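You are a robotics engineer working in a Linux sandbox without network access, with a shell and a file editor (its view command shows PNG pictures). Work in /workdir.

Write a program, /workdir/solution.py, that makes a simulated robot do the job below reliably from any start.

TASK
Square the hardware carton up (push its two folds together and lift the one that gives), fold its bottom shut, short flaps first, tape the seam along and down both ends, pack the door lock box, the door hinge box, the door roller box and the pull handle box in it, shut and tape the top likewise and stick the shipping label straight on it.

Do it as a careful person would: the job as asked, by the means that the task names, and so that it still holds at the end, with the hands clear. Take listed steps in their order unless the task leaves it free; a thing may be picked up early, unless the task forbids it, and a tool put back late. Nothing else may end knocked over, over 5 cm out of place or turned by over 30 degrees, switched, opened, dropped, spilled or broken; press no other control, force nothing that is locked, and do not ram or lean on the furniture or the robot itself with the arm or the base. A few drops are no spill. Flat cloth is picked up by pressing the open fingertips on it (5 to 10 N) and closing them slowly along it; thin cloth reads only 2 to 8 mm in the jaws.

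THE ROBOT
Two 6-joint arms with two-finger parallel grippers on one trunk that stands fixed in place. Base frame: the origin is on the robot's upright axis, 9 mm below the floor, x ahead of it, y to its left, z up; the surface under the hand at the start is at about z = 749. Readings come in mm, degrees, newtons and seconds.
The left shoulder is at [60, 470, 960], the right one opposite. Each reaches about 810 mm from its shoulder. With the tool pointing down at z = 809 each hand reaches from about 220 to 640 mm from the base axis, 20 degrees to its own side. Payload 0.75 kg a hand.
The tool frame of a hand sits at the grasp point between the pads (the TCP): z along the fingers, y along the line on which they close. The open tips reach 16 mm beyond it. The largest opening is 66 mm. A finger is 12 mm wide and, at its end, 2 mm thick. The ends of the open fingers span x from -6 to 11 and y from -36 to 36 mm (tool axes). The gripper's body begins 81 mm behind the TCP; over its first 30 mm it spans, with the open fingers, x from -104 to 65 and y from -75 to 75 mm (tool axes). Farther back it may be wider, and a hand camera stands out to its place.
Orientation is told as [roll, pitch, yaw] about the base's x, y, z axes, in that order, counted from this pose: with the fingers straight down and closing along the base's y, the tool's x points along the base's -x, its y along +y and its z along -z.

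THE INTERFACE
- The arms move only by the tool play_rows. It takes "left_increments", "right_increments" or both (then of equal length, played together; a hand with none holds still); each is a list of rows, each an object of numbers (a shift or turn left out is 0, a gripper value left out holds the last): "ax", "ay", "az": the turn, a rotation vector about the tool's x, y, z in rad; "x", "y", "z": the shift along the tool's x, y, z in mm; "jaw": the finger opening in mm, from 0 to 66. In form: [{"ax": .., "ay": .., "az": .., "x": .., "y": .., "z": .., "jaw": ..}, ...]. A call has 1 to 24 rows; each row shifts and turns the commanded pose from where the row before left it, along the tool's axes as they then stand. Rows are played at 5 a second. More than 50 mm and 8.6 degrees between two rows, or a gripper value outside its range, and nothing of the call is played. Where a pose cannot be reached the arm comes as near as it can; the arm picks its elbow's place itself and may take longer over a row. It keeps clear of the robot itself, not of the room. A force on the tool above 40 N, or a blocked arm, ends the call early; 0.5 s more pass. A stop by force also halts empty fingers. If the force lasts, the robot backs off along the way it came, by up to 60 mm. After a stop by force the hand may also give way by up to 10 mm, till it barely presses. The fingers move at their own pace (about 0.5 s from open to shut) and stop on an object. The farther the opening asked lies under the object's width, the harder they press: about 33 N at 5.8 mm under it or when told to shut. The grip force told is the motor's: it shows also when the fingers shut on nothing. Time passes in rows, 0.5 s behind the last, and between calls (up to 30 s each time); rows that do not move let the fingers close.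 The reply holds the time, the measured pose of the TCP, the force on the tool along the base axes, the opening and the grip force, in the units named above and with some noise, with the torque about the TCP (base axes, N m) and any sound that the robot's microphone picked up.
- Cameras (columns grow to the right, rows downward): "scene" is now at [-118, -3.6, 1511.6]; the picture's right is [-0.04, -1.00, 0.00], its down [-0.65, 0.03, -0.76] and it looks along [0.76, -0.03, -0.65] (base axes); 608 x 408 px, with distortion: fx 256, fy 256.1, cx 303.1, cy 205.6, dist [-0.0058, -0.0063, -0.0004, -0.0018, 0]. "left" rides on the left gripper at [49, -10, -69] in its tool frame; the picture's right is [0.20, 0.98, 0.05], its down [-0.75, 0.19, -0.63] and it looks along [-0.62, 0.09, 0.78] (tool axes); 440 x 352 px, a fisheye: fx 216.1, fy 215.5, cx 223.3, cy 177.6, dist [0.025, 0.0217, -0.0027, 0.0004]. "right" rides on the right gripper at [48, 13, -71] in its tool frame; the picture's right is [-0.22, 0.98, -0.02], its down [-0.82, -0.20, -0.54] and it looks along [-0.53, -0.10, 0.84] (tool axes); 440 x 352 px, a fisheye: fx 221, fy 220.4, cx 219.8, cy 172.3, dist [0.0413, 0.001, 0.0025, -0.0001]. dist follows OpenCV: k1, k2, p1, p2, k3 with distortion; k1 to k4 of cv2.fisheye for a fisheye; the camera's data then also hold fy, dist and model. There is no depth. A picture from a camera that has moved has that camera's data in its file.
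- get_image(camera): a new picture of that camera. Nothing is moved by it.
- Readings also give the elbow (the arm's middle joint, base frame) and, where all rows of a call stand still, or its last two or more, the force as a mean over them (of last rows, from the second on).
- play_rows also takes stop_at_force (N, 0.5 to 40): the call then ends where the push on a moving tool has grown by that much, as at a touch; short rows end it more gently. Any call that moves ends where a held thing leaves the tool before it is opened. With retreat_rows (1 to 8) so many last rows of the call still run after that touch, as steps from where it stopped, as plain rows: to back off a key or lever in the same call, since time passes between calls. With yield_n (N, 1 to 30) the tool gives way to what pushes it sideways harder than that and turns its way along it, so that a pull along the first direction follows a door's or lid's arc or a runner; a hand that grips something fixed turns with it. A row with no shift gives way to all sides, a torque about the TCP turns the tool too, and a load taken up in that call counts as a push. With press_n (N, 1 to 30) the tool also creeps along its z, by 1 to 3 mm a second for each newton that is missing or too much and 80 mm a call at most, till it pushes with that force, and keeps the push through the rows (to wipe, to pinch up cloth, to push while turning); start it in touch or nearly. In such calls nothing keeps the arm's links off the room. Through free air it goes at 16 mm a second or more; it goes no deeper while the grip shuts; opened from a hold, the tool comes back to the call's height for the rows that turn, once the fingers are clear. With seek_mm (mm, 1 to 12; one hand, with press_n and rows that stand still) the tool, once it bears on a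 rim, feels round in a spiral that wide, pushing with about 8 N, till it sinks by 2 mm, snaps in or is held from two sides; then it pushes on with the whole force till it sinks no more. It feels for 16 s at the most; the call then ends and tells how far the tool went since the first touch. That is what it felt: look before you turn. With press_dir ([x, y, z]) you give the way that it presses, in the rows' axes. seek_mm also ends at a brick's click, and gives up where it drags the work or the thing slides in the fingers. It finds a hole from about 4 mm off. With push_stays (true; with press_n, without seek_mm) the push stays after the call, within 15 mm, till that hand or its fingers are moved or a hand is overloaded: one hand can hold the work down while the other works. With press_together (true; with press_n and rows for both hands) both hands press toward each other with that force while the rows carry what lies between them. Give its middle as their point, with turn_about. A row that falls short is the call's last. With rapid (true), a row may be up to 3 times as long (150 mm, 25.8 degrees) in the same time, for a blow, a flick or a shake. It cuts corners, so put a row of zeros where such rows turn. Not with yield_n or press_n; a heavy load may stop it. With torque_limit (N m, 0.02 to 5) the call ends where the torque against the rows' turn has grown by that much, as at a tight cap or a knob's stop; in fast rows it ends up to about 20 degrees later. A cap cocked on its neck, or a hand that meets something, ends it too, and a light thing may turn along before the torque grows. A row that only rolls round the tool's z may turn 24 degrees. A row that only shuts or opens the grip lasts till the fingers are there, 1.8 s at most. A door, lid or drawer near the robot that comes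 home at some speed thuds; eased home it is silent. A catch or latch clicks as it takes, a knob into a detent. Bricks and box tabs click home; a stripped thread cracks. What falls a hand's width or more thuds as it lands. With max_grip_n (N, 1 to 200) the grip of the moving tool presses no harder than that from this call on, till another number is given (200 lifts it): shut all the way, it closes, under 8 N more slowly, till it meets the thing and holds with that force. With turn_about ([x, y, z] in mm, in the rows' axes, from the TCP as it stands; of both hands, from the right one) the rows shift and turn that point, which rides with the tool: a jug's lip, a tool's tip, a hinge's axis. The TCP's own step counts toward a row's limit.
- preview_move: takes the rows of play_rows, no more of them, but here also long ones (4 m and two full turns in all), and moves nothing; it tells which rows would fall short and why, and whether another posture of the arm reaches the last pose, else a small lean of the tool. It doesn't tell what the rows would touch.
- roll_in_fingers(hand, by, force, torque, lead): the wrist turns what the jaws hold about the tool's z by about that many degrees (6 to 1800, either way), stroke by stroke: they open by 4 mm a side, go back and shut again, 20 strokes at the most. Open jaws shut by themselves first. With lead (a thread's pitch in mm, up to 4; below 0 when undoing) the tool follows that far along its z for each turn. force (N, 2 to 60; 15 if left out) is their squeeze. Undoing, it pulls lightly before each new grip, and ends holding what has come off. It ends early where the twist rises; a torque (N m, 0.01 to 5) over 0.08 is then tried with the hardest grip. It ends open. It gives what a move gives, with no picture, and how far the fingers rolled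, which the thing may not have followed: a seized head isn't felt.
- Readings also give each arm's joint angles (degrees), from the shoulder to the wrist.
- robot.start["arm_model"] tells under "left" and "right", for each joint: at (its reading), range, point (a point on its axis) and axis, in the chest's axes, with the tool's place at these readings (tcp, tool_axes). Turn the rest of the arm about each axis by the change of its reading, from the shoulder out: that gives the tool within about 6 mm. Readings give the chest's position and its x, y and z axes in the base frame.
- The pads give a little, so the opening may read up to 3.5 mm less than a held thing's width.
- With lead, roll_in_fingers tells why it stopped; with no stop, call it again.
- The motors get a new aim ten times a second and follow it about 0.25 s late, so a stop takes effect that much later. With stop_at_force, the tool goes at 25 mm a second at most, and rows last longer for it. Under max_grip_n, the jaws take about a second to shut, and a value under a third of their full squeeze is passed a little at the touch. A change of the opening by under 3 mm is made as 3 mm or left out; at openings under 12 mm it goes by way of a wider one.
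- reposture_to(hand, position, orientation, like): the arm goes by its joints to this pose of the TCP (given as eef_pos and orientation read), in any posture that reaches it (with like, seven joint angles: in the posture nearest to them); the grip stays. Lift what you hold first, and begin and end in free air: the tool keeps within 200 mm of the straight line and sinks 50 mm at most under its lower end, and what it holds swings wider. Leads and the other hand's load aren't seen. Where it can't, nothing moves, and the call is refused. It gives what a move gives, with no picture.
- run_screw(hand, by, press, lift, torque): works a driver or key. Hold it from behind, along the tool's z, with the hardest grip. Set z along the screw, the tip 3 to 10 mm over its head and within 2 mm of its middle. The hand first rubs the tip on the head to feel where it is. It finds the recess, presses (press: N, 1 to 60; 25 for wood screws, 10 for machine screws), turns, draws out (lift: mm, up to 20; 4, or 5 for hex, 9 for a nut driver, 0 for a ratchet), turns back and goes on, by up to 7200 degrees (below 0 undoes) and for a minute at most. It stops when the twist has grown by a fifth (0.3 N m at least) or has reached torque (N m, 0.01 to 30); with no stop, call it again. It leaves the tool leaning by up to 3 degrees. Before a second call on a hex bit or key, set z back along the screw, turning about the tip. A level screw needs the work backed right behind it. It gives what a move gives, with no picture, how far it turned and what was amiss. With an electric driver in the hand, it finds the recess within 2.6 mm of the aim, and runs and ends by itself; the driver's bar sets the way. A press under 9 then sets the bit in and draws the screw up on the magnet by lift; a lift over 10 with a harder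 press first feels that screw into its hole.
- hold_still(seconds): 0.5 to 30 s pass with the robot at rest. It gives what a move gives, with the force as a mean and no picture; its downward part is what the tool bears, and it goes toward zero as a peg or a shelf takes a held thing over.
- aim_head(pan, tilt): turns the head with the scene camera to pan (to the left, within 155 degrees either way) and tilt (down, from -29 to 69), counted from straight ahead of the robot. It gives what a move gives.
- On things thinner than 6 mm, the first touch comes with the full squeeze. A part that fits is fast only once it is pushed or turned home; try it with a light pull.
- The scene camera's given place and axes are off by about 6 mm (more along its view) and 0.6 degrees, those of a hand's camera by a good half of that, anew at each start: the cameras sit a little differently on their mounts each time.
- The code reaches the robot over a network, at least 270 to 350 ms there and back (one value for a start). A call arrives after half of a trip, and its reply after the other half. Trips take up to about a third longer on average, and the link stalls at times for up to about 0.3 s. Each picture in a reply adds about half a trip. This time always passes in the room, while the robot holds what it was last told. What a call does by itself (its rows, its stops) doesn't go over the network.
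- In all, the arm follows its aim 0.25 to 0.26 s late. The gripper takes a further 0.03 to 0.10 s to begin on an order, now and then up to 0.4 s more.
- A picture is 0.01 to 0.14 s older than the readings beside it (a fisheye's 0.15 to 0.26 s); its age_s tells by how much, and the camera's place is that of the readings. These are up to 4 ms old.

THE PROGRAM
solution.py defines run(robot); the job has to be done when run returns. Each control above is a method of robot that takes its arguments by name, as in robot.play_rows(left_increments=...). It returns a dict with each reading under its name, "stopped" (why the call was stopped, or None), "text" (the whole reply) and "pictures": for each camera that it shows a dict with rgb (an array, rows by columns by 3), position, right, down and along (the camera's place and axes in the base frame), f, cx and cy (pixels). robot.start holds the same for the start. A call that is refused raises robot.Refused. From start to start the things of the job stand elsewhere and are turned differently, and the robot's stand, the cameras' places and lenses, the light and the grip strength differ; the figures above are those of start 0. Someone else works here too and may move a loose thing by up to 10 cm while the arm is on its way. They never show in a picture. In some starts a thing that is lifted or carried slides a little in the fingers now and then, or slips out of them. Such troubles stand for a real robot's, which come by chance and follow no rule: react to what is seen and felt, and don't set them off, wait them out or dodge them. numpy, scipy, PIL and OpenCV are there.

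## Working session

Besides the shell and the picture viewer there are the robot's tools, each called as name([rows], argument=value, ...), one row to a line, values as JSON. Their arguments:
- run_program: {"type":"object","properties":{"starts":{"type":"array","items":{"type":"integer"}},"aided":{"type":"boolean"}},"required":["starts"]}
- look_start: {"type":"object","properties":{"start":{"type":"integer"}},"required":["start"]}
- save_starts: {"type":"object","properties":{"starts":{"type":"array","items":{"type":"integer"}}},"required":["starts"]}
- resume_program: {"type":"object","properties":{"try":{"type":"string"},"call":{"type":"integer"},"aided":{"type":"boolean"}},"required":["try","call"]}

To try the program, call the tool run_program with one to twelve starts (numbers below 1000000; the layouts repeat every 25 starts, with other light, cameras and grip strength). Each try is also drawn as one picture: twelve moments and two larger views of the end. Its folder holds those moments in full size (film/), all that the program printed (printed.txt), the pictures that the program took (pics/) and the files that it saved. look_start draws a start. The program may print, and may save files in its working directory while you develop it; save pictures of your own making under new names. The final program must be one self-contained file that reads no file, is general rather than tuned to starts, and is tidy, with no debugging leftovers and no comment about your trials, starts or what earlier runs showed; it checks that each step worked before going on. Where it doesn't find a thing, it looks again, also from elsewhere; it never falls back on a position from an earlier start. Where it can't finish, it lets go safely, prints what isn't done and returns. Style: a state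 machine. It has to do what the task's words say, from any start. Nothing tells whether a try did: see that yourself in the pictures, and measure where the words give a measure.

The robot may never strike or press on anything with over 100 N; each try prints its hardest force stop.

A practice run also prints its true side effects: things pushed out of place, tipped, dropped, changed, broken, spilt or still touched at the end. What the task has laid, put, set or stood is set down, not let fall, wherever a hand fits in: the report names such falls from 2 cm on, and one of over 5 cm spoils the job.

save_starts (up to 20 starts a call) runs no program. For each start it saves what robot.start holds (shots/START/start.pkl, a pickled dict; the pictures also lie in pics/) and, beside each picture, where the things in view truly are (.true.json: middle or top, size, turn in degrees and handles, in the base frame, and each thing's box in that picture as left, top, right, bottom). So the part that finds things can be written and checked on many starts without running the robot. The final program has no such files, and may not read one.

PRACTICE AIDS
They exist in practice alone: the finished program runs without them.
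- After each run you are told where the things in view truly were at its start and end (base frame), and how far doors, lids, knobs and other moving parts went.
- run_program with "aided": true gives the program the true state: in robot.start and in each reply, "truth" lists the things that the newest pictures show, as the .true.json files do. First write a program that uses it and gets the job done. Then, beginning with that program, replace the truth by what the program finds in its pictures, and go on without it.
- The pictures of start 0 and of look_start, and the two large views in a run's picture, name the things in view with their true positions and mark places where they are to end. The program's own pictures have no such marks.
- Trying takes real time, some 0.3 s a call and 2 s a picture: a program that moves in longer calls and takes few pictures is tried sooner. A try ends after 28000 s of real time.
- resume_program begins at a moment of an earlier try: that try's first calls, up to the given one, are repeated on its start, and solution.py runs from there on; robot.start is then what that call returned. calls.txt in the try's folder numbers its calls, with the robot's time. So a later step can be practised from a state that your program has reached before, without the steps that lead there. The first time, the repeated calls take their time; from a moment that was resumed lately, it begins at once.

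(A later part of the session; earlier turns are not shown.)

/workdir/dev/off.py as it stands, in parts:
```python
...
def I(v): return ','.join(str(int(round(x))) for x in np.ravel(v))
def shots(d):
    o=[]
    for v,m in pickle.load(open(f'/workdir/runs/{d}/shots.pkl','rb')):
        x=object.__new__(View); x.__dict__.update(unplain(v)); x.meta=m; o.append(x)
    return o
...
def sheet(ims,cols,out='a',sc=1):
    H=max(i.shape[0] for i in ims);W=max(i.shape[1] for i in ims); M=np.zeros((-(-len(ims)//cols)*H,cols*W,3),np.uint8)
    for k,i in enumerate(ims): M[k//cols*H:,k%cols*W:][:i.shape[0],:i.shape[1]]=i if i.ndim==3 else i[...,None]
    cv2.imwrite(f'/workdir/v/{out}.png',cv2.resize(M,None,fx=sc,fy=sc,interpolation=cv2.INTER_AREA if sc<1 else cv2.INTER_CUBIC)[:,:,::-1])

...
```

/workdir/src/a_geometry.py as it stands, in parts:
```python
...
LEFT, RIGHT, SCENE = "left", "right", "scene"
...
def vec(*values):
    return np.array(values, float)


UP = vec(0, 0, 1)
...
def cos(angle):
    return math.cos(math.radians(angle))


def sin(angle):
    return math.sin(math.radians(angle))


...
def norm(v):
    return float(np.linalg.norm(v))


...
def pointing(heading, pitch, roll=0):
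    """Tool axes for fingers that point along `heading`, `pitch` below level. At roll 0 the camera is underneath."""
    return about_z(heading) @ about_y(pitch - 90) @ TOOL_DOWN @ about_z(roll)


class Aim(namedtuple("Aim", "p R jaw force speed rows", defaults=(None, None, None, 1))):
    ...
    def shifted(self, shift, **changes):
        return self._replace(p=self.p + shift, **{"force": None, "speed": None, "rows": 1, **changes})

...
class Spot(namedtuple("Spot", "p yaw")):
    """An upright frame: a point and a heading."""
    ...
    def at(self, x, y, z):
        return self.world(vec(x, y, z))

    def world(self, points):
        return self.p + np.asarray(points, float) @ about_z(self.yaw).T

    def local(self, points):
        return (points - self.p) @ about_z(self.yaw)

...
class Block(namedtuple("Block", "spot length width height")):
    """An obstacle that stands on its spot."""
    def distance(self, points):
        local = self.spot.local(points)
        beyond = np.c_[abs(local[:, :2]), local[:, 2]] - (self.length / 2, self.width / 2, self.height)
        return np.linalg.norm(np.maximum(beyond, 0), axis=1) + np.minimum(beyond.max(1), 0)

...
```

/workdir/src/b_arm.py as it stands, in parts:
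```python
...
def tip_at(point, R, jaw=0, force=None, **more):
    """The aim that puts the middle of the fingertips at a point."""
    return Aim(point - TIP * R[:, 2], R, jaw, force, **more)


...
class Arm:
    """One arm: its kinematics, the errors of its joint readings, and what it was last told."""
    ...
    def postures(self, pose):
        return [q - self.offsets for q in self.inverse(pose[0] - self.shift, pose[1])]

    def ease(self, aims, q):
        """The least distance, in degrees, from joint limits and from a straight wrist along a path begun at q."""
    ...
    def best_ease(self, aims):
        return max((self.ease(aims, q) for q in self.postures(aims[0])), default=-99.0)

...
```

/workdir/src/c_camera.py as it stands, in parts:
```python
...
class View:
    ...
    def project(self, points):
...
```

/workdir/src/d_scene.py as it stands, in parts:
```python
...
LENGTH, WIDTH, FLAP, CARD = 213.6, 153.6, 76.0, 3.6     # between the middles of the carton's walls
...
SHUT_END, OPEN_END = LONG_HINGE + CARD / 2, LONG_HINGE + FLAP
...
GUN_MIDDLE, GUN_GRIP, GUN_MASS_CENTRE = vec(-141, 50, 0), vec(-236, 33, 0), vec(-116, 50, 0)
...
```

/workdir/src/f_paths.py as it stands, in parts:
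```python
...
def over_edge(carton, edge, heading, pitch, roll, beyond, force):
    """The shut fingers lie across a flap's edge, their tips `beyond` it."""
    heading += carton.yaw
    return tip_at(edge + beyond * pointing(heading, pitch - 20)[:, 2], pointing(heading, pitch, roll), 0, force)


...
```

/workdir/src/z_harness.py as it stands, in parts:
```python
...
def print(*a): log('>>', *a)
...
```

```bash
cd /workdir && cat src/c_camera.py src/z_harness.py dev/truth.py dev/off.py dev/dr.py dev/dry.py; ls runs/063_start5 runs/063_start5/pics; cat runs/063_start5/calls.txt | tail -12 | cut -c1-250
```

```text
# ----------------------------------------------------------------------------------------------------- cameras

class View:
    """A picture, with the lens and the place of its camera."""

    def __init__(self, camera, picture, arm=None, q=None):
        self.camera, self.arm, self.q = camera, arm, q
        self.rgb = np.ascontiguousarray(picture["rgb"], np.uint8)
        self.focal = vec(picture["f"], picture.get("fy", picture["f"]))
        self.centre = vec(picture["cx"], picture["cy"])
        self.lens = vec(*picture.get("dist", [0] * 5))
        self.fisheye = picture.get("model") == "fisheye"
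        u, _, vt = np.linalg.svd(np.array([picture["right"], picture["down"], picture["along"]], float).T)
        self.p, self.R = self.mount = vec(*picture["position"]), u @ vt
        if arm:
            p, R = arm.forward(q)
            self.mount = R.T @ (self.p - p), R.T @ self.R

    def place(self, error):
        """Puts the camera where it truly is, given the error of its mount (a shift and a turn in its own axes)."""
        p, R = self.mount
        if self.arm:
            tool = self.arm.pose(self.q)
            p, R = tool.p + tool.R @ p, tool.R @ R
        self.p, self.R = p + R @ error[:3], R @ from_rotvec(error[3:])

    def project(self, points):
        seen = (points - self.p) @ self.R
        across, depth = seen[..., :2], seen[..., 2:]
        if self.fisheye:
            radius = np.linalg.norm(across, axis=-1, keepdims=True) + 1e-9
            angle = np.minimum(np.arctan2(radius, depth), 1.7)
            flat = across / radius * angle * np.polyval([*self.lens[3::-1], 1], angle ** 2)
        else:
            k1, k2, p1, p2, k3 = self.lens
            flat = np.clip(across / np.maximum(depth, 1), -1.5, 1.5)
            r2 = (flat ** 2).sum(-1, keepdims=True)
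            flat = flat * (np.polyval([k3, k2, k1, 1], r2) + 2 * (flat @ (p2, p1))[..., None]) + r2 * (p2, p1)
        return flat * self.focal + self.centre

    def rays(self, pixels):
        """Unit rays through these pixels, in the camera's own axes."""
        matrix = np.r_[np.c_[np.diag(self.focal), self.centre], [[0, 0, 1]]]
        undistort = cv2.fisheye.undistortPoints if self.fisheye else cv2.undistortPoints
        flat = undistort(np.asarray(pixels, float).reshape(-1, 1, 2), matrix, self.lens)[:, 0]
        rays = np.c_[flat, np.ones(len(flat))]
        return rays / np.linalg.norm(rays, axis=1, keepdims=True)


def match_features(views):
    """Points that two pictures have in common: the numbers of both views, and the ray in each."""
    sift = cv2.SIFT_create(1800, contrastThreshold=0.015)
    features = []
    for view in views:
        points, looks = sift.detectAndCompute(cv2.cvtColor(view.rgb, cv2.COLOR_RGB2GRAY), None)
        pixels = np.array([point.pt for point in points]) - 0.25
        features.append((pixels, view.rays(pixels), np.sqrt(looks / looks.sum(1, keepdims=True))))
    matches = []
    for i, j in itertools.combinations(range(len(views)), 2):
        (pixels_i, rays_i, looks_i), (pixels_j, rays_j, looks_j) = features[i], features[j]
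        unlike = 1 - looks_i @ looks_j.T
        partner = unlike.argmin(1)
        best, second = np.partition(unlike, 1, axis=1)[:, :2].T
        good = (unlike.argmin(0)[partner] == np.arange(len(partner))) & (best < 0.55 * second)
        if views[i].camera == views[j].camera:
            good &= np.linalg.norm(pixels_i - pixels_j[partner], axis=1) > 4
        if good.sum() >= 6:
            matches.append(np.c_[np.tile((i, j), (good.sum(), 1)), rays_i[good], rays_j[partner[good]]])
    matches = np.vstack(matches)
    return matches[:, 0].astype(int), matches[:, 1].astype(int), matches[:, 2:5], matches[:, 5:]


def calibrate(views, arms, mounts):
    """Sets the joint offsets and mount errors at which rays to the same point meet. Returns how many pairs do."""
    first, second, first_rays, second_rays = match_features(views)

    def misses(errors):
        errors = errors.reshape(5, 6)
        for hand, offsets in zip(HANDS, errors):
            arms[hand].set_offsets(offsets)
        mounts.update(zip((*HANDS, SCENE), errors[2:]))
        for view in views:
            view.place(mounts[view.camera])
        p, R = np.array([view.p for view in views]), np.array([view.R for view in views])
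        a, b = np.einsum("nij,nj->ni", R[first], first_rays), np.einsum("nij,nj->ni", R[second], second_rays)
        plane_a, plane_b = np.cross(p[first] - p[second], a), np.cross(p[first] - p[second], b)
        return 220 * (plane_a * b).sum(1) / np.sqrt((plane_a ** 2 + plane_b ** 2).sum(1) + 1)

    usual = vec(*[1, 0.5, 0.5, 3, 3, 3] * 2, *[3.5, 3.5, 4, 0.35, 0.35, 0.35] * 2, 6, 6, 10, 0.6, 0.6, 0.6)
    errors = np.zeros(len(usual))
    for pixels in (20, 14, 10, 7, 5, 3, 2, 1.4, 1, 0.7, 0.5, 0.5, 0.5, 0.5):
        miss = misses(errors)
        slopes = np.array([(misses(errors + 0.01 * step) - miss) / 0.01 for step in np.eye(len(usual))])
        weighted = slopes / (pixels + miss ** 2 / pixels) ** 2
        errors = errors - np.linalg.solve(weighted @ slopes.T + np.diag(usual ** -2), weighted @ miss + errors / usual ** 2)
    return int((abs(misses(errors)) < 0.7).sum())



# ===================================================================== practice harness (not in the final program)
import pickle, time, traceback, builtins
np.set_printoptions(precision=1, suppress=True, linewidth=200)
LOG = open('log.txt', 'w'); DEV = dict(n=0, truth={}, seen=[], shots=[], states={})
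def log(*a): builtins.print('\n', *a, file=LOG, flush=True, end='')
def add(*a): builtins.print(' ', *a, file=LOG, flush=True, end='')
def print(*a): log('>>', *a)
def I(v): return ','.join(str(int(round(x))) for x in np.ravel(v))
def note(reply):
    if 'truth' in reply:
        DEV['seen'] = []
        for t in reply['truth']:
            k = t['name'].replace('hardware carton ', ''); DEV['truth'][k] = t; DEV['seen'].append(k)
def true_carton():
    T = {k: DEV['truth'][k] for k in DEV['seen']}; a = DEV.get('wall', 90)
    for k in ('left wall', 'right wall'): a = T[k]['now'] if k in T else a
    if 'back wall' in T: a = 180 - T['back wall']['now']
    DEV['wall'] = a; s = vec(cos(a), 0, sin(a)) * 76.8; o = -s; A = []; B = []
    mid = {'front': o, 'back': s, 'left': vec(-106.8, 0, 0), 'right': vec(106.8, 0, 0)}
    for k, t in T.items():
        w = k.split()
        if k == 'hardware carton': A += [o]; B += [t['centre']]
        elif w[-1] == 'wall': A += [mid[w[0]]]; B += [t['centre']]
        elif w[-1] == 'flap': A += [mid[w[0]] + vec(0, (1 if w[1] == 'top' else -1) * (47 if w[0] in ('left', 'right') else 50.5), 0)]; B += [t['pivot']]
    A = np.array(A); B = np.array(B, float)
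    if len(A) < 3 or np.linalg.svd(A - A.mean(0))[1][1] < 40:
        t = T.get('hardware carton')
        if not t or 'inside' not in T: return None
        X = level(t['yaw']); N = level(t['yaw'] + 90); N = N * np.sign(N @ (vec(*T['inside']['top']) - t['centre'])) * sin(t['tilt']) + UP * cos(t['tilt'])
        R = np.c_[X, np.cross(N, X), N]
        return vec(*t['centre']) - R @ o, R, a
    R = Rotation.align_vectors(B - B.mean(0), A - A.mean(0))[0].as_matrix()
    return B.mean(0) - R @ A.mean(0), R, a
def clog():
    t = true_carton()
    if t is None: return
    DEV['carton'] = t
    c, R, a = t; o = f"C {I(c)} y{atan2(R[1, 0], R[0, 0]):.0f} w{a:.0f}" + ("" if abs(R[2]).max() > .9995 else f" up{I(R[2] * 57)}")
    for k, t in sorted(DEV['truth'].items(), key=lambda kv: kv[0].split()[::-1]):
        if k.endswith('flap') and k in DEV['seen'] and abs(t['now']) > 1.5: o += f" {''.join(w[0] for w in k.split()[:2])}={t['now'] + .01:.0f}"
    if o != DEV.get('last'): add(o)
    DEV['last'] = o
def true_gun(body):
    t = DEV['truth']['red tape gun']; c = vec(*t['centre']); v = vec(*t['handles'][0]) - c
    R = Rotation.align_vectors([v, body.pose(RIGHT).R[:, 1]], [vec(-93.3, -17.3, 0), vec(0, 1, 0)], weights=[np.inf, 1])[0].as_matrix()
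    return c - R @ GUN_MIDDLE, R
def glog(body):
    r, G = true_gun(body); t = body.pose(RIGHT); H = t.R.T @ G; c = DEV['job'].scene.carton
    add(f"G{I(t.R.T @ (r - t.p))} a{atan2(H[0, 0], H[2, 0]):.0f}" + (f" R{I(Spot(DEV['carton'][0], c.yaw).local(r))}" if c and norm(r - c.p) < 300 else f" z{r[2]:.0f}"))
_call, _look, _step = Body.call, Body.look, Job.step
def call(self, control, **kw):
    DEV['n'] += 1; old = dict(DEV['truth']); reply = _call(self, control, **kw); note(reply)
    if control == 'play_rows':
        o = f"#{DEV['n']}"
        for h in HANDS:
            if h + '_increments' in kw:
                e = self.pose(h).p - self.aim(h).p; dq = abs(self.joints(h) - self.arms[h].q).max(); f = vec(*reply[h + '_ft_force'])
                o += f" |{h[0]} {I(self.tip(h))}" + (f" e{I(e)}" if norm(e) > 3 else '') + (f" dq{dq:.0f}" if dq > 8 else '') + (f" f{I(f)}" if norm(f) > 12 else '') + (f" g{self.gap(h):.1f}" if abs(self.gap(h) - self.arms[h].jaw) > 1.5 else '')
        log(o)
    if reply.get('stopped'): add('STOP', reply['stopped'][:110])
    for l in reply['text'].split('\n'):
        if l and control != 'get_image' and not any(k in l[:25] for k in ('eef_pos', 'orientation', 'ft_', 'mean force', 'finger_gap', 'grip_force', 'joint angles', 'elbow', 'joints allow', 'chest ', 'head pan', 'time_s', 'stops so far', 'stopped in')): add('<<' + l[:150] + '>>')
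    if control != 'get_image' or kw['camera'] == SCENE: clog()
    for k in DEV['seen']:
        t = DEV['truth'][k]
        if k == 'red tape gun' and 15 < self.gap(RIGHT) < 28 and control == 'play_rows': glog(self)
        elif (k.endswith('box') or k in ('label feeder', 'red tape gun', 'shipping label')) and k in old and norm(vec(*t['centre']) - old[k]['centre']) > 3: add(f"[{k.split()[-2]} {I(t['centre'])} y{t['yaw']:.0f} t{t['tilt']:.0f}]")
    return reply
def look(self, *cams):
    views = _look(self, *cams); add('(' + ''.join(c[0] for c in cams) + f"{len(DEV['shots'])})")
    for v in views: DEV['shots'].append((v, dict(n=DEV['n'], state=DEV.get('state'), truth=dict(DEV['truth']), seen=list(DEV['seen']), carton=true_carton(), hands={h: (self.joints(h), self.gap(h)) for h in HANDS})))
    return views
def plain(o):
    if isinstance(o, tuple) and hasattr(o, '_fields'): return ('@nt', type(o).__name__, [plain(v) for v in o])
    if isinstance(o, (list, tuple, set)): return type(o)(plain(v) for v in o)
    if isinstance(o, dict): return {k: plain(v) for k, v in o.items() if k not in ('robot', 'readings')}
    if type(o).__name__ in globals() and hasattr(o, '__dict__') and not isinstance(o, Rotation): return ('@ob', type(o).__name__, plain(o.__dict__))
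    return o
def unplain(o):
    if isinstance(o, tuple) and o and isinstance(o[0], str) and o[0] == '@nt': return globals()[o[1]](*unplain(o[2]))
    if isinstance(o, tuple) and o and isinstance(o[0], str) and o[0] == '@ob': x = object.__new__(globals()[o[1]]); x.__dict__.update(unplain(o[2])); return x
    if isinstance(o, (list, tuple, set)): return type(o)(unplain(v) for v in o)
    if isinstance(o, dict): return {k: unplain(v) for k, v in o.items()}
    return o
class Enough(BaseException): pass
def step(self):
    DEV['state'] = self.state; DEV['states'][DEV['n']] = pickle.dumps((plain(self.__dict__), DEV['truth']))
    log(f"== {self.state} @{DEV['n']} t={self.body.readings['time_s']:.0f}")
    DEV['count'] = DEV.get('count', 0) + 1
    if self.state in UNTIL and DEV['count'] > 1: raise Enough
    _step(self)
Body.call, Body.look, Job.step = call, look, step
def run(robot):
    note(robot.start); job = DEV['job'] = Job(robot)
    if RESUME:
        DEV['n'] = RESUME[0]; d, tr = pickle.loads(RESUME[1]); job.__dict__.update(unplain(d)); DEV['truth'] = {**tr, **DEV['truth']}
        job.body.robot, job.body.readings = robot, dict(robot.start); job.state = STATE or job.state; job.scene.__dict__ = {**Scene().__dict__, **job.scene.__dict__}
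    try: (extra if 'extra' in globals() else Job.run)(job)
    except Enough: pass
    except Exception: log(' / '.join(l.strip()[-110:] for l in traceback.format_exc().split('\n') if 'File' in l or l[:1].strip())[-200:][::1].replace('File "solution.py", line ', ''))
    finally:
        log(f"== end t={job.body.readings['time_s']:.0f} cpu={time.process_time():.0f}")
        for v, d in DEV['shots']: v.place(job.body.mounts[v.camera])
        pickle.dump([({k: plain(x) for k, x in v.__dict__.items() if k in ('camera', 'arm', 'q', 'rgb', 'focal', 'centre', 'lens', 'fisheye', 'p', 'R', 'mount')}, d) for v, d in DEV['shots']], open('shots.pkl', 'wb'))
        DEV['states'][-1] = pickle.dumps((plain(job.__dict__), DEV['truth'])); pickle.dump(DEV['states'], open('states.pkl', 'wb'))
        if AWAY: robot.aim_head(pan=150, tilt=-20)

def _T(k): return DEV['truth'][k]
def _blk(k):
    t = _T(k); return Block(Spot(vec(*t['centre'][:2], t['foot_top_z'][0]), t['yaw']), *t['size'])
def _survey(self, views):
    self.bench = _T('door lock box')['foot_top_z'][0]; self.leaflet = _blk('leaflet')
    for k in BOXES: self.find_box(k, views)
    self.find_flat(views); self.find_gun(views); self.find_label(views)
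def _box(self, k, views): self.boxes[k] = _blk(k); return self.boxes[k]
def _flat(self, views):
    c, R, a = true_carton() or (add('STALE'), DEV['carton'])[1]; self.flat = self.on_bench(Spot(c, heading_of(R[:, 0]))); return self.flat
def _gun(self, views):
    t = _T('red tape gun'); self.gun = Spot(Spot(vec(*t['centre']), t['yaw']).world(-GUN_MIDDLE), t['yaw']); return self.gun
def _label(self, views):
    t = _T('shipping label'); self.label = Spot(vec(*t['centre']), t['yaw'] + 90); return self.label
def _tube(self, views):
    c, R, a = true_carton() or (add('STALE'), DEV['carton'])[1]; self.tube = self.on_bench(Spot(c, heading_of(R[:, 0]))); self.corner = a; return self.tube
def _carton(self, views, *a, **k):
    c, R, a = true_carton() or (add('STALE'), DEV['carton'])[1]; self.carton = Spot(c, wrap(heading_of(R[:, 0]) + 90, 180) - 90); self.skew = wrap(heading_of(R[:, 0] * cos(a) + R[:, 2] * sin(a)) - self.carton.yaw - 90, 180); return self.carton
Scene.survey, Scene.find_box, Scene.find_flat, Scene.find_gun, Scene.find_label, Scene.find_tube, Scene.find_carton = _survey, _box, _flat, _gun, _label, _tube, _carton
"""offline helpers"""
import glob,pickle,os,sys,time
for f in sorted(glob.glob('/workdir/src/[a-y]_*.py')): exec(compile(open(f).read(),f,'exec'))
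np.set_printoptions(precision=1,suppress=True,linewidth=200)
_h=open('/workdir/src/z_harness.py').read(); exec(_h[_h.index('def unplain'):_h.index('class Enough')])
def I(v): return ','.join(str(int(round(x))) for x in np.ravel(v))
def shots(d):
    o=[]
    for v,m in pickle.load(open(f'/workdir/runs/{d}/shots.pkl','rb')):
        x=object.__new__(View); x.__dict__.update(unplain(v)); x.meta=m; o.append(x)
    return o
def state(d,n=-1):
    s,t=pickle.loads(pickle.load(open(f'/workdir/runs/{d}/states.pkl','rb'))[n]); j=object.__new__(Job); j.__dict__.update(unplain(s)); return j,t
def runs(*pats): return [os.path.basename(d) for p in pats for d in sorted(glob.glob(f'/workdir/runs/{p}*'))]
def sheet(ims,cols,out='a',sc=1):
    H=max(i.shape[0] for i in ims);W=max(i.shape[1] for i in ims); M=np.zeros((-(-len(ims)//cols)*H,cols*W,3),np.uint8)
    for k,i in enumerate(ims): M[k//cols*H:,k%cols*W:][:i.shape[0],:i.shape[1]]=i if i.ndim==3 else i[...,None]
    cv2.imwrite(f'/workdir/v/{out}.png',cv2.resize(M,None,fx=sc,fy=sc,interpolation=cv2.INTER_AREA if sc<1 else cv2.INTER_CUBIC)[:,:,::-1])

def use_truth():
    g=globals(); g['DEV']={}; exec(_h[_h.index('def true_carton'):_h.index('def clog')],g); exec(open('/workdir/dev/truth.py').read(),g)
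def fake(j,verbose=True):
    """dry run: no physics; the scene is as expected"""
    b=j.body; b.readings={'time_s':0}; j.scene.__dict__={**Scene().__dict__,**j.scene.__dict__}
    Body.call=lambda s,c,**k:{'stopped':None}; Body.joints=lambda s,h:s.arms[h].q; Body.look=lambda s,*c:[]
    class Any(float):
        __lt__=__gt__=lambda s,o:(o in(17,27))
        __sub__=lambda s,o:0
    Body.gap=lambda s,h:Any(1)
    for k in ('flat','tube','carton','gun','label'): setattr(Scene,'find_'+k,lambda s,*a,k=k,**kw:getattr(s,k))
    Scene.find_box=lambda s,n,*a,**k:s.boxes[n]
    j.worst={}
    def play(s,tracks,**o):
        out=''
        for h,t in tracks.items():
            a=s.arms[h]; Q=np.array([a.q]+[x[0] for x in t]); m=np.minimum(Q-JOINT_LOW,JOINT_HIGH-Q).min(0); d=abs(np.diff(Q,axis=0)).max()
            for x in t: a.row_to(*x)
            c=min(clearance(hand_points(a.pose(q),a.jaw),j.scene.fixtures()) for q in Q)
            out+=f' |{h[0]} n{len(t)} m{m.min():.0f}(q{m.argmin()}) d{d:.0f} c{c:.0f}'
            w=j.worst.setdefault(j.state,[99,0,999]); w[:]=min(w[0],round(m.min())),max(w[1],round(d)),min(w[2],round(c))
        if verbose: print(j.state,out)
    Body.play=play
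    return j
exec(open('/workdir/dev/off.py').read())
r,n=sys.argv[1].split(':'); j=fake(state(r,int(n))[0],len(sys.argv)>3); j.scene.skew=-15
for st in sys.argv[2].split(','):
    j.state=st; getattr(j,st)()
print(j.worst)
"""kinematic dry run of solution.py with a frozen world"""
import sys,os,runpy,pickle,json,glob,traceback; sys.path.insert(0,'/workdir/dev')
from kin import *
st=int(os.environ.get('ST',7)); os.makedirs('/tmp/dry',exist_ok=True); os.chdir('/tmp/dry')
G=runpy.run_path('/workdir/solution.py')
class Fake:
    class Refused(Exception): pass
    def __init__(s):
        s.start=pickle.load(open(f'/workdir/shots/{st}/start.pkl','rb')); s.pics=s.start['pictures']
        s.truth=[t for f in glob.glob(f'/workdir/shots/{st}/pics/*.true.json') for t in json.load(open(f))['things']]
        if not any('gun' in t['name'] for t in s.truth): s.truth.append({'name':'red tape gun','centre':[560.,-450,779],'yaw':10.,'tilt':0,'foot_top_z':[750,808],'handles':[[471.,-483,779]]})
        s.P={h:(np.array(s.start[h+'_eef_pos']),rpy(*s.start[h+'_orientation'])) for h in SH}; s.Q={h:np.delete(s.start[h+'_joint angles'],2) for h in SH}
        if 'RESUME' in G:
            n,x=pickle.loads(G['RESUME']); s.P=dict(x[1]); s.Q=dict(x[2]); s.truth=list({t['name']:t for t in s.truth if 'carton' not in t['name']}.values())+list(x[5].values())
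        s.start=s.rep()
    def rep(s,**k):
        r=dict(s.start); r.update(truth=s.truth,text='',stopped=None)
        for h in SH: r[h+'_eef_pos']=list(s.P[h][0]); r[h+'_orientation']=list(Rot.from_matrix(s.P[h][1]@R0.T).as_euler('xyz',degrees=True)); r[h+'_joint angles']=list(np.insert(s.Q[h],2,0))
        return r
    aim_head=hold_still=rep
    def get_image(s,camera): return {'pictures':{camera:s.pics[camera]},'truth':s.truth}
    def reposture_to(s,hand,position,orientation,like=None):
        s.P[hand]=(np.array(position),rpy(*orientation)); q=ikn(hand,*s.P[hand],s.Q[hand] if like is None else np.delete(like,2)); assert q is not None,('repost',hand,position); s.Q[hand]=wrap(q); return s.rep()
    def play_rows(s,**k):
        for h in SH:
            for r in k.get(h+'_increments',[]):
                p,R=s.P[h]; s.P[h]=(p+R@[r.get(a,0) for a in 'xyz'],R@expm([r.get(a,0) for a in('ax','ay','az')])); q=ikn(h,*s.P[h],s.Q[h]); s.Q[h]=s.Q[h] if q is None else q
        return s.rep()
try: G['run'](Fake())
except Exception: print(''.join(l for l in traceback.format_exc().splitlines(True) if '^^' not in l)[-700:])
for l in open('log.txt'):
    if any(k in l for k in(' far',' lim','ease')): print(l.rstrip()[:110])
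runs/063_start5:
calls.txt
film
film.png
log.txt
pics
printed.txt
shots.pkl
solution.py
states.pkl

runs/063_start5/pics:
107_scene.json
107_scene.png
108_left.json
108_left.png
109_right.json
109_right.png
118_scene.json
118_scene.png
119_left.json
119_left.png
120_right.json
120_right.png
128_scene.json
128_scene.png
129_left.json
129_left.png
135_scene.json
135_scene.png
136_right.json
136_right.png
142_scene.json
142_scene.png
143_left.json
143_left.png
144_right.json
144_right.png
109 237.6 s get_image
110 238.0 s get_image
111 242.9 s play_rows
112 246.5 s play_rows
113 249.7 s play_rows
114 252.1 s play_rows
115 252.4 s get_image
116 252.9 s get_image
117 253.4 s get_image
118 257.7 s play_rows
119 258.9 s play_rows
120 262.1 s aim_head
```

View /workdir/runs/063_start5/film.png

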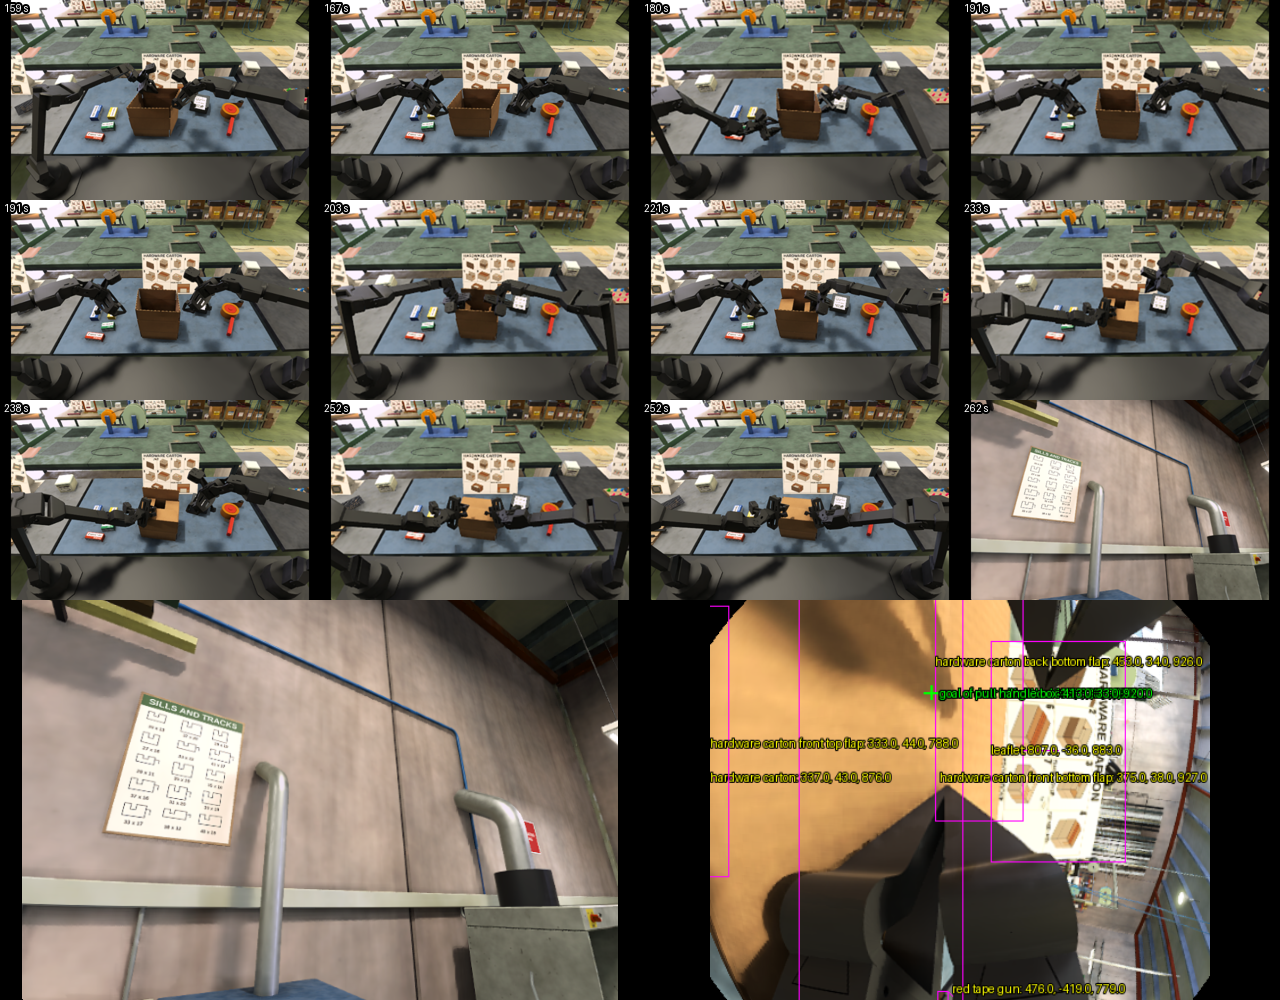

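```bash
cd /workdir && grep -n "def \|hold" dev/st2.py | cut -c1-260 | head -60
```

```text
1:def mk(c,yaw): return c,yaw,hd(yaw),hd(yaw+90)
2:def p_shorts(cart,a,r=46,out=0,up=0,f=1):
8:def p_strut(cart,up,F=0):
10:def p_far(cart,a,r=55,out=0,up=0,f=1,x=55):
13:def p_near(cart,a,r=55,out=0,up=0,f=1,x=-30,roll=90):
16:def p_hold(cart,y=15,x=25,F=20,pitch=28,roll=90,up=0):
19:def shorts2(b,hold=20):
21:    b.start(s0+st); b.play(s0,quiet=True); b.play(st,speed=50); clog(b); b.wait(hold)
23:def longs2(b):
31:    b.play([{L:p_hold(C,15,0)}],speed=30); clog(b)
33:def standup(b,c1,yaw1):
35:    def plan(al,sw):
37:        def hold(c,C,out=0,jaw=None): return {H:(c+C@(g-Q[:,2]*out),C@Q,jaw)}
38:        s0=[hold(c,C,70,40),{**hold(c,C,0,40),'speed':60},{**hold(c,C,0,0),'n':4}]; st=[]
40:            p=c+(c1-c)*t; p[2]=750+78.5*cs(90*t)+126.5*sn(90*t)+8; C1=Rz((yaw1-yaw)*t+sw*sn(180*t))@rot(X,-90*t)@C; st.append(hold(p,C1))
41:        return ease(H,[s[H] for s in s0+st])[0],s0,st+[{**hold(c1,C1),'speed':30}],[{**hold(c1,C1,0,40),'n':3},hold(c1+UP*30,C1,60)]
44:def p_strut(cart,up,F=0):
46:def p_near(cart,a,up=0,F=0,over=22,x=-78):
49:def p_far(cart,a,r=52,out=0,up=0,f=1,x=50):
52:def p_hold(cart,y=15,x=25,F=20,pitch=30,up=0):
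54:def longs2(b):
57:    en=[{R:p_strut(C,70)},{L:p_near(C,70,F=8,over=10)},{L:p_near(C,90,F=12,over=0)},{L:p_hold(C,-18,-30,15)}]
63:    b.play([{L:p_hold(C,-18,-30,8,up=4)},{L:p_hold(C,15,-20,8,up=4)},{L:p_hold(C,15,-20)}],speed=30); clog(b)
64:    b.play([{R:p_far(C,90,up=20,f=0)},{R:p_far(C,90,up=100,x=200,f=0),'speed':150},{L:p_hold(C,15,20)}],speed=40); clog(b); b.pic('scene',L,R)
65:def p_edge(cart,s,a,up=0,F=0,over=20,x=-78,dh=75):
68:def longs2(b,skip=False):
77:def p_strut(cart,up,F=0):
79:def p_edge(cart,a,up=0,F=0,over=16,x=-8,dh=82,side=0):
82:def p_far(cart,a,r=52,out=0,up=0,f=1,x=-14):
85:def longs2(b):
96:def p_shorts(cart,a,r=46,out=0,up=0,f=1,hands=('left','right')):
102:def close(b):
113:def farflap(b,C0=None):
120:def p_far(cart,a,up=0,F=0,over=22,x=60,dh=118,side=0):
123:def longs3(b):
138:def takegun(b,gx=-90):
139:    H='right'; t=b.truth['red tape gun']; G=Rz(t['yaw']); c=V(*t['centre'])+G@ROLLER; hold=ghold(0,1,gx)
140:    s=[{H:gat(c+UP*120,G,hold,60)},{H:gat(c-UP*6,G,hold,60),'speed':70},{H:gat(c-UP*6,G,hold,0),'n':5}]
144:def ghlog(b):
145:    p,R=gunhold(b); log('hold','red tape gun' in b.seen,p+ROLLER,'phi',round(math.degrees(math.atan2(R[0,2],-R[2,2]))),'side',round(math.degrees(math.asin(R[1,2]))))
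```

```bash
cd /workdir && cat > /tmp/a.py <<'E'
exec(open('/workdir/dev/off.py').read())
arm=Arm(LEFT)
for top in (928,852):
  for cx in (400,430):
    print('top',top,'cx',cx)
    for h in (55,65,75,85):
        o=''
        for p in (25,30,35,40):
            c=Spot(vec(cx,40,top-SHUT_END),-92); a=tip_at(c.at(10,13,SHUT_END),pointing(c.yaw+h,p,-90))
            yy=97*math.tan(math.radians(p)); back=97*cos(p)+yy*sin(p)
            q=max(arm.postures(a),key=lambda q:arm.ease([a],q))
            o+=f' | p{p} m{arm.best_ease([a]):.0f} w{I(a.p-200*a.R[:,2])} ry{13-back*sin(h)+20*cos(h):.0f} yy{yy:.0f}'
        print(h,o,I(q))
E
python3 /tmp/a.py
```

```text
top 928 cx 400
55  | p25 m19 w256,147,1019 ry-63 yy45 | p30 m14 w263,142,1036 ry-67 yy56 | p35 m11 w271,136,1052 ry-73 yy68 | p40 m12 w280,129,1067 ry-79 yy81 -57,19,103,58,18,-160
65  | p25 m28 w238,118,1019 ry-76 yy45 | p30 m24 w246,114,1036 ry-80 yy56 | p35 m22 w255,110,1052 ry-86 yy68 | p40 m23 w265,105,1067 ry-93 yy81 -61,21,100,-118,-29,8
75  | p25 m38 w225,87,1019 ry-85 yy45 | p30 m35 w234,84,1036 ry-90 yy56 | p35 m34 w243,81,1052 ry-96 yy68 | p40 m34 w254,78,1067 ry-104 yy81 -64,24,95,-119,-40,2
85  | p25 m40 w218,53,1019 ry-92 yy45 | p30 m41 w227,52,1036 ry-97 yy56 | p35 m42 w237,51,1052 ry-103 yy68 | p40 m43 w248,50,1067 ry-111 yy81 -66,27,89,-122,-50,-3
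top 928 cx 430
55  | p25 m16 w286,147,1019 ry-63 yy45 | p30 m10 w293,142,1036 ry-67 yy56 | p35 m8 w301,136,1052 ry-73 yy68 | p40 m11 w310,129,1067 ry-79 yy81 -54,21,99,50,17,-150
65  | p25 m25 w268,118,1019 ry-76 yy45 | p30 m21 w276,114,1036 ry-80 yy56 | p35 m20 w285,110,1052 ry-86 yy68 | p40 m21 w295,105,1067 ry-93 yy81 -57,23,96,-122,-27,14
75  | p25 m35 w255,87,1019 ry-85 yy45 | p30 m32 w264,84,1036 ry-90 yy56 | p35 m31 w273,81,1052 ry-96 yy68 | p40 m32 w284,78,1067 ry-104 yy81 -60,26,91,-121,-38,6
85  | p25 m39 w248,53,1019 ry-92 yy45 | p30 m40 w257,52,1036 ry-97 yy56 | p35 m40 w267,51,1052 ry-103 yy68 | p40 m40 w278,50,1067 ry-111 yy81 -63,30,85,-123,-49,1
top 852 cx 400
55  | p25 m28 w256,147,943 ry-63 yy45 | p30 m20 w263,142,960 ry-67 yy56 | p35 m14 w271,136,976 ry-73 yy68 | p40 m9 w280,129,991 ry-79 yy81 -57,27,107,98,15,158
65  | p25 m33 w238,118,943 ry-76 yy45 | p30 m27 w246,114,960 ry-80 yy56 | p35 m22 w255,110,976 ry-86 yy68 | p40 m19 w265,105,991 ry-93 yy81 -61,29,103,-96,-25,-17
75  | p25 m35 w225,87,943 ry-85 yy45 | p30 m35 w234,84,960 ry-90 yy56 | p35 m31 w243,81,976 ry-96 yy68 | p40 m29 w254,78,991 ry-104 yy81 -64,32,98,-105,-35,-16
85  | p25 m31 w218,53,943 ry-92 yy45 | p30 m33 w227,52,960 ry-97 yy56 | p35 m34 w237,51,976 ry-103 yy68 | p40 m35 w248,50,991 ry-111 yy81 -66,35,92,-113,-45,-16
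top 852 cx 430
55  | p25 m25 w286,147,943 ry-63 yy45 | p30 m17 w293,142,960 ry-67 yy56 | p35 m11 w301,136,976 ry-73 yy68 | p40 m7 w310,129,991 ry-79 yy81 -54,30,102,93,13,166
65  | p25 m30 w268,118,943 ry-76 yy45 | p30 m24 w276,114,960 ry-80 yy56 | p35 m19 w285,110,976 ry-86 yy68 | p40 m17 w295,105,991 ry-93 yy81 -57,31,99,-99,-23,-11
75  | p25 m33 w255,87,943 ry-85 yy45 | p30 m32 w264,84,960 ry-90 yy56 | p35 m29 w273,81,976 ry-96 yy68 | p40 m27 w284,78,991 ry-104 yy81 -60,34,94,-107,-33,-11
85  | p25 m30 w248,53,943 ry-92 yy45 | p30 m31 w257,52,960 ry-97 yy56 | p35 m32 w267,51,976 ry-103 yy68 | p40 m33 w278,50,991 ry-111 yy81 -63,37,88,-114,-44,-12
```

```bash
cd /workdir && cat >> dev/off.py <<'E'

def dense_hand(a,jaw=None):
    jaw=(a.jaw or 0) if jaw is None else jaw
    def box(x,y,z): return list(itertools.product(*[np.linspace(l,h,int((h-l)/10)+2) for l,h in (x,y,z)]))
    P=box((-20,20),(-75,75),(-103,-81))+box((-104,-20),(-22,22),(-140,-102))+box((20,65),(-22,22),(-103,-65))+box((-30,30),(-32,32),(-235,-103))
    for z in np.linspace(-81,16,14):
        w=np.interp(z,(-55,-20,16),(24,14,6)); t=np.interp(z,(-55,-20,16),(29,15,2))
        P+=[(x*w,s*(jaw/2+k*t),z) for x in(-1,0,1) for s in(-1,1) for k in(0,.5,1)]
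    return a.p+np.array(P)@a.R.T
E
cat > /tmp/a.py <<'E'
exec(open('/workdir/dev/off.py').read())
arm=Arm(LEFT)
c=Spot(vec(400,40,876),-92); blk=Block(Spot(c.at(0,0,-50),c.yaw),LENGTH+CARD,WIDTH+CARD,50+SHUT_END)
for fx,fh in ((70,118),(85,118),(85,128),(85,138)):
  edge=c.at(fx,0.8,SHUT_END-2); r=over_edge(c,edge,fh,28,90,22,None); R=dense_hand(r); print('right',fx,fh,'rail',I(blk.distance(R[:300]).min()),'ease',I(Arm(RIGHT).best_ease([r,r.shifted(-76*UP),r.shifted(80*UP+76*c.y)])), 'cam',I(c.local(r.p+r.R@(65,0,-80))))
  for h in (55,65,75):
    o=''
    for p in (30,35,40,45):
        a=tip_at(c.at(10,11,SHUT_END),pointing(c.yaw+h,p,-90),0); L=dense_hand(a)
        o+=f' | p{p} m{arm.best_ease([a,a.shifted(-76*UP)]):.0f} rail{blk.distance(L[:400]).min():.0f} hh{cdist(L,R).min():.0f}'
    print(h,o)
E
python3 /tmp/a.py
```

```text
right 70 118 rail -1 ease 20 cam 42,-85,92
55  | p30 m14 rail-5 hh7 | p35 m11 rail-1 hh6 | p40 m10 rail5 hh6 | p45 m9 rail16 hh5
65  | p30 m24 rail4 hh3 | p35 m22 rail8 hh2 | p40 m19 rail14 hh1 | p45 m19 rail20 hh3
75  | p30 m35 rail12 hh1 | p35 m32 rail16 hh2 | p40 m29 rail21 hh1 | p45 m29 rail28 hh1
right 85 118 rail 6 ease 19 cam 57,-85,92
55  | p30 m14 rail-5 hh21 | p35 m11 rail-1 hh19 | p40 m10 rail5 hh18 | p45 m9 rail16 hh17
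65  | p30 m24 rail4 hh7 | p35 m22 rail8 hh6 | p40 m19 rail14 hh7 | p45 m19 rail20 hh7
75  | p30 m35 rail12 hh2 | p35 m32 rail16 hh3 | p40 m29 rail21 hh4 | p45 m29 rail28 hh3
right 85 128 rail 19 ease 7 cam 73,-89,92
55  | p30 m14 rail-5 hh30 | p35 m11 rail-1 hh28 | p40 m10 rail5 hh27 | p45 m9 rail16 hh27
65  | p30 m24 rail4 hh16 | p35 m22 rail8 hh15 | p40 m19 rail14 hh14 | p45 m19 rail20 hh15
75  | p30 m35 rail12 hh4 | p35 m32 rail16 hh4 | p40 m29 rail21 hh5 | p45 m29 rail28 hh5
right 85 138 rail 30 ease -2 cam 88,-90,92
55  | p30 m14 rail-5 hh42 | p35 m11 rail-1 hh40 | p40 m10 rail5 hh40 | p45 m9 rail16 hh39
65  | p30 m24 rail4 hh28 | p35 m22 rail8 hh27 | p40 m19 rail14 hh27 | p45 m19 rail20 hh27
75  | p30 m35 rail12 hh16 | p35 m32 rail16 hh16 | p40 m29 rail21 hh16 | p45 m29 rail28 hh16
```

```bash
cd /workdir && grep -l snap runs/*/log.txt; sed -n 120,143p dev/st2.py | cut -c1-330; for d in $(grep -l snap runs/*/log.txt | tail -1); do d=$(dirname $d); grep -v "^RESUME" $d/solution.py | tail -32 | cut -c1-300; cut -c1-200 $d/log.txt | tail -30; done
```

```text
runs/038_start7/log.txt
runs/041_start7/log.txt
def p_far(cart,a,up=0,F=0,over=22,x=60,dh=118,side=0):
    c,yaw,X,Y=cart; p=np.interp(a,[0,50,90],[34,34,34]); R=aim(yaw+dh,p,90); e=c+X*x+Y*(77-76*sn(a))+UP*(51.5+76*cs(a)+up-7)
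    return tip(e+over*(hd(yaw+dh)*cs(p-20)-UP*sn(p-20))+UP*2,R,0,-Y*side-UP*F)
def longs3(b):
    L,R='left','right'; C0=standing(b); N=lambda a,**k:{L:p_edge(C0,a,x=-32,dh=65,**k)}
    s0=[N(0,up=25,over=-40),N(0,up=12)]; st=[N(a,F=7,side=1) for a in (3,15,30,45)]
    en=[{R:(b.cmd[R][0]+UP*130+C0[2]*70,None),'speed':120},N(60,F=6),N(75,F=6),N(90,F=12)]
    b.start(s0+st); b.play(s0,quiet=True)
    b.play(st,speed=40); clog(b); b.play(en,speed=40); clog(b)
    C=standing(b); Fa=lambda a,**k:{R:p_far(C,a,**k)}
    s0=[Fa(0,up=70,x=120),Fa(0,up=35),Fa(0,up=12)]; st=[Fa(a,F=7,side=1) for a in (3,15,30,45,50)]
    b.start(s0+st); b.play(s0,quiet=True); b.play(st,speed=40); clog(b); b.pic('scene')
    b.play([N(75),N(55),N(45,up=15),N(45,up=25,over=-30)],speed=60); clog(b)
    b.play([Fa(60,F=7),Fa(75,F=10),Fa(90,F=18)],speed=40); clog(b); b.pic(L)
    C=standing(b); Hd=lambda **k:{L:p_edge(C,90,x=-32,dh=65,**k)}
    b.play([Hd(up=50),Hd(up=15),Hd(F=8)],speed=50); clog(b); p,Q=b.cmd[R]
    b.play([{**Hd(F=20),R:(p,Q),'n':3},{R:(p+UP*20,Q)},{R:(p+UP*100,Q),'speed':150}],speed=40); clog(b); b.pic('scene',L,R)

def takegun(b,gx=-90):
    H='right'; t=b.truth['red tape gun']; G=Rz(t['yaw']); c=V(*t['centre'])+G@ROLLER; hold=ghold(0,1,gx)
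    s=[{H:gat(c+UP*120,G,hold,60)},{H:gat(c-UP*6,G,hold,60),'speed':70},{H:gat(c-UP*6,G,hold,0),'n':5}]
    b.start(s); b.play(s[:1]); b.pic(H); b.play(s[1:]); gun(b); p,R=b.cmd[H]
    b.load[H]=(2.5,V(0,0,0)); b.play([{H:(p+UP*130,R)}],speed=80); gun(b); b.pic(H)
    b.load[H]=(4.3,V(0,0,115)); b.play([{H:(p+UP*260,R)}],speed=80); gun(b); b.pic(H,'scene'); ghlog(b)
    H='right'; t=b.truth['red tape gun']; G=Rz(t['yaw']); c=V(*t['centre'])+G@ROLLER; hold=ghold(phi)
    s=[{H:gat(c+UP*120+G[:,0]*40,G,hold,60)},{H:gat(c+UP*60-G[:,0]*30,G,hold,60)},{H:gat(c-UP*2,G,hold,60),'speed':50},{H:gat(c-UP*2,G,hold,0),'n':5}]
    b.start(s); b.play(s[:1]); b.pic(H); b.play(s[1:]); gun(b)
    b.load[H]=(4.3,hold[1].T@(V(25,0,0)-ROLLER-hold[0]))
    b.play([{H:gat(c+UP*200,G,hold)}],speed=80); gun(b); p,R=gunhold(b); log('hold',p+ROLLER,R[:,2]*10)
def seam(u,r=12.5,hx=108.6,hz=52.3):
    """roller centre (X,z) and inward normal at path length u from the right edge"""
    q=r*math.pi/2
    if u<=0: return hx+r,hz+u,0
    if u<q: a=90*u/q; return hx+r*cs(a),hz+r*sn(a),a
    if u<=q+2*hx: return hx-(u-q),hz+r,90
    if u<2*q+2*hx: a=90+90*(u-q-2*hx)/q; return -hx+r*cs(a),hz+r*sn(a),a
    return -hx-r,hz-(u-2*q-2*hx),180
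def roll(cart,hold,u,beta,out=0,F=0,y=0):
    c,yaw,X,Y=cart; x,z,a=seam(u); n=X*cs(a)+UP*sn(a)
    return gat(c+X*x+UP*z+n*out+Y*y,gframe(yaw+90,beta),hold,None,-n*F)
def glog(b,cart):
    c,yaw,X,Y=cart; r,G=gunpose(b); d=r-c
    print(f"  R{'' if 'red tape gun' in b.seen else '?'} {d@X:.0f},{d@Y:.0f},{d[2]:.0f} b{math.degrees(math.asin(G[:,0]@X)):.0f} side{math.degrees(math.asin(G[2,2])):.0f} steer{math.degrees(math.asin(G[:,2]@X)):.0f}",file=LOG,end=''); news(b)
def main(b):
    H='right'; cart=standing(b); news(b); c,yaw,X,Y=cart; hold=ghold(41.5,1,-52); hold[0][1]-=4; b.load[H]=(4.3,hold[1].T@(V(25,0,0)-ROLLER-hold[0]))
    def go(pts,be=0,**k):
        b.play([{H:gat(c+X*(x+4)+UP*z+Y*0,gframe(yaw+90,be),hold,None,X*fx+UP*fz)} for x,z,fx,fz in pts],speed=30,**k); glog(b,cart); clog(b)
    go([(-60,65,0,-7),(-100,65,0,-3)])
    go([(-125,66,0,0),(-158,50,0,0)],-3); b.pic('scene')
    go([(-160,8,0,0)]); b.pic('scene')
    for x in (-154,-148,-142,-136,-130):
        go([(x,6,0,0)])
        if 'snap' in b.rep['text']: break
    b.pic('scene')
    b.play([{H:gat(c+X*x+UP*z,gframe(yaw+90,be),hold)} for x,z,be in ((-170,20,0),(-170,85,-10),(0,90,-8),(200,90,-8))],speed=80); glog(b,cart); clog(b)
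    b.pic('scene','left')

 #89  |r 351,36,1135 e2,-2,1 P-1,-1,1 g21.8 <<heard: rip>>  R -99,-1,64 b-2 side1 steer0   C [365. -18. 879.] y-71 up[  0.6 -10.    0.3] bb=90 fb=90 lb=90 lw=88
 #90  |r 334,82,1119 e1,-1,2 P-2,-3,5 g21.8  R -158,-3,51 b-5 side2 steer0   C [372. -25. 876.] y-71 bb=90 fb=90 lb=90 lw=88 [pic91s]
 #92  |r 330,94,1083 e0,0,6 P-2,-4,4 g21.8  R -165,-2,13 b-3 side1 steer0   C [372. -25. 876.] y-71 bb=90 fb=90 lb=90 lw=88 [pic93s]
 #94  |r 326,93,1082 e-5,5,7 P-1,-3,2 g21.8  R -164,-4,12 b-3 side1 steer1   C [372. -26. 876.] y-71 bb=90 fb=90 lb=90 lw=88
 #95  |r 330,86,1080 e-2,3,5 P-2,-4,4 g21.8 <<heard: snap>>  R -154,-3,9 b-3 side1 steer1   C [377. -38. 876.] y-71 bb=90 fb=90 lb=90 lw=88 [pic96s]
 #98  |r 459,-267,1152 e3,0,-1 P-5,-2,6 g21.8  R 191,4,91 b-11 side-0 steer0   C [377. -38. 876.] y-70 bb=90 fb=90 lb=90 lw=88 [pic99s] [pic100l]
```

```bash
cd /workdir && cat >> dev/off.py <<'E'

def ortho(v,spot,z,x0,x1,y0,y1,res=1.0):
    X,Y=np.meshgrid(np.arange(x0,x1,res),np.arange(y1,y0,-res)); P=spot.world(np.stack([X,Y,0*X+z],-1).reshape(-1,3))
    uv=v.project(P).reshape(*X.shape,2).astype(np.float32); return cv2.remap(v.rgb,uv[...,0],uv[...,1],cv2.INTER_CUBIC)
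E
cat > /tmp/a.py <<'E'
exec(open('/workdir/dev/off.py').read())
V=shots('056_start5'); t=V[-1].meta['truth']['red tape gun']; print(t)
g=Spot(Spot(vec(*t['centre']), t['yaw']).world(-GUN_MIDDLE), t['yaw'])
V=[v for v in V if (abs(v.project(vec(*t['centre']))-v.centre)<(170,130)).all()]
V.sort(key=lambda v:norm(v.p-t['centre'])); ims=[]
for v in V[:4]:
    im=ortho(v,g,20,-310,40,-50,150,0.5); print(I(g.local(v.p)))
    for x in range(-300,40,50): cv2.line(im,((x+310)*2,0),((x+310)*2,400),(0,255,0) if x else (255,255,255),1)
    for y in (0,50,100): cv2.line(im,(0,(150-y)*2),(700,(150-y)*2),(0,255,0) if y else (255,255,255),1)
    ims.append(im)
sheet(ims,2)
E
python3 /tmp/a.py
```

```text
{'name': 'red tape gun', 'centre': [476.0, -419.0, 779.0], 'size': [307.0, 125.0, 58.0], 'yaw': -27.0, 'tilt': 0, 'foot_top_z': [750.0, 808.0], 'handles': [[385.0, -392.0, 779.0]]}
-247,-58,260
-125,191,292
-417,137,200
-283,228,285
```

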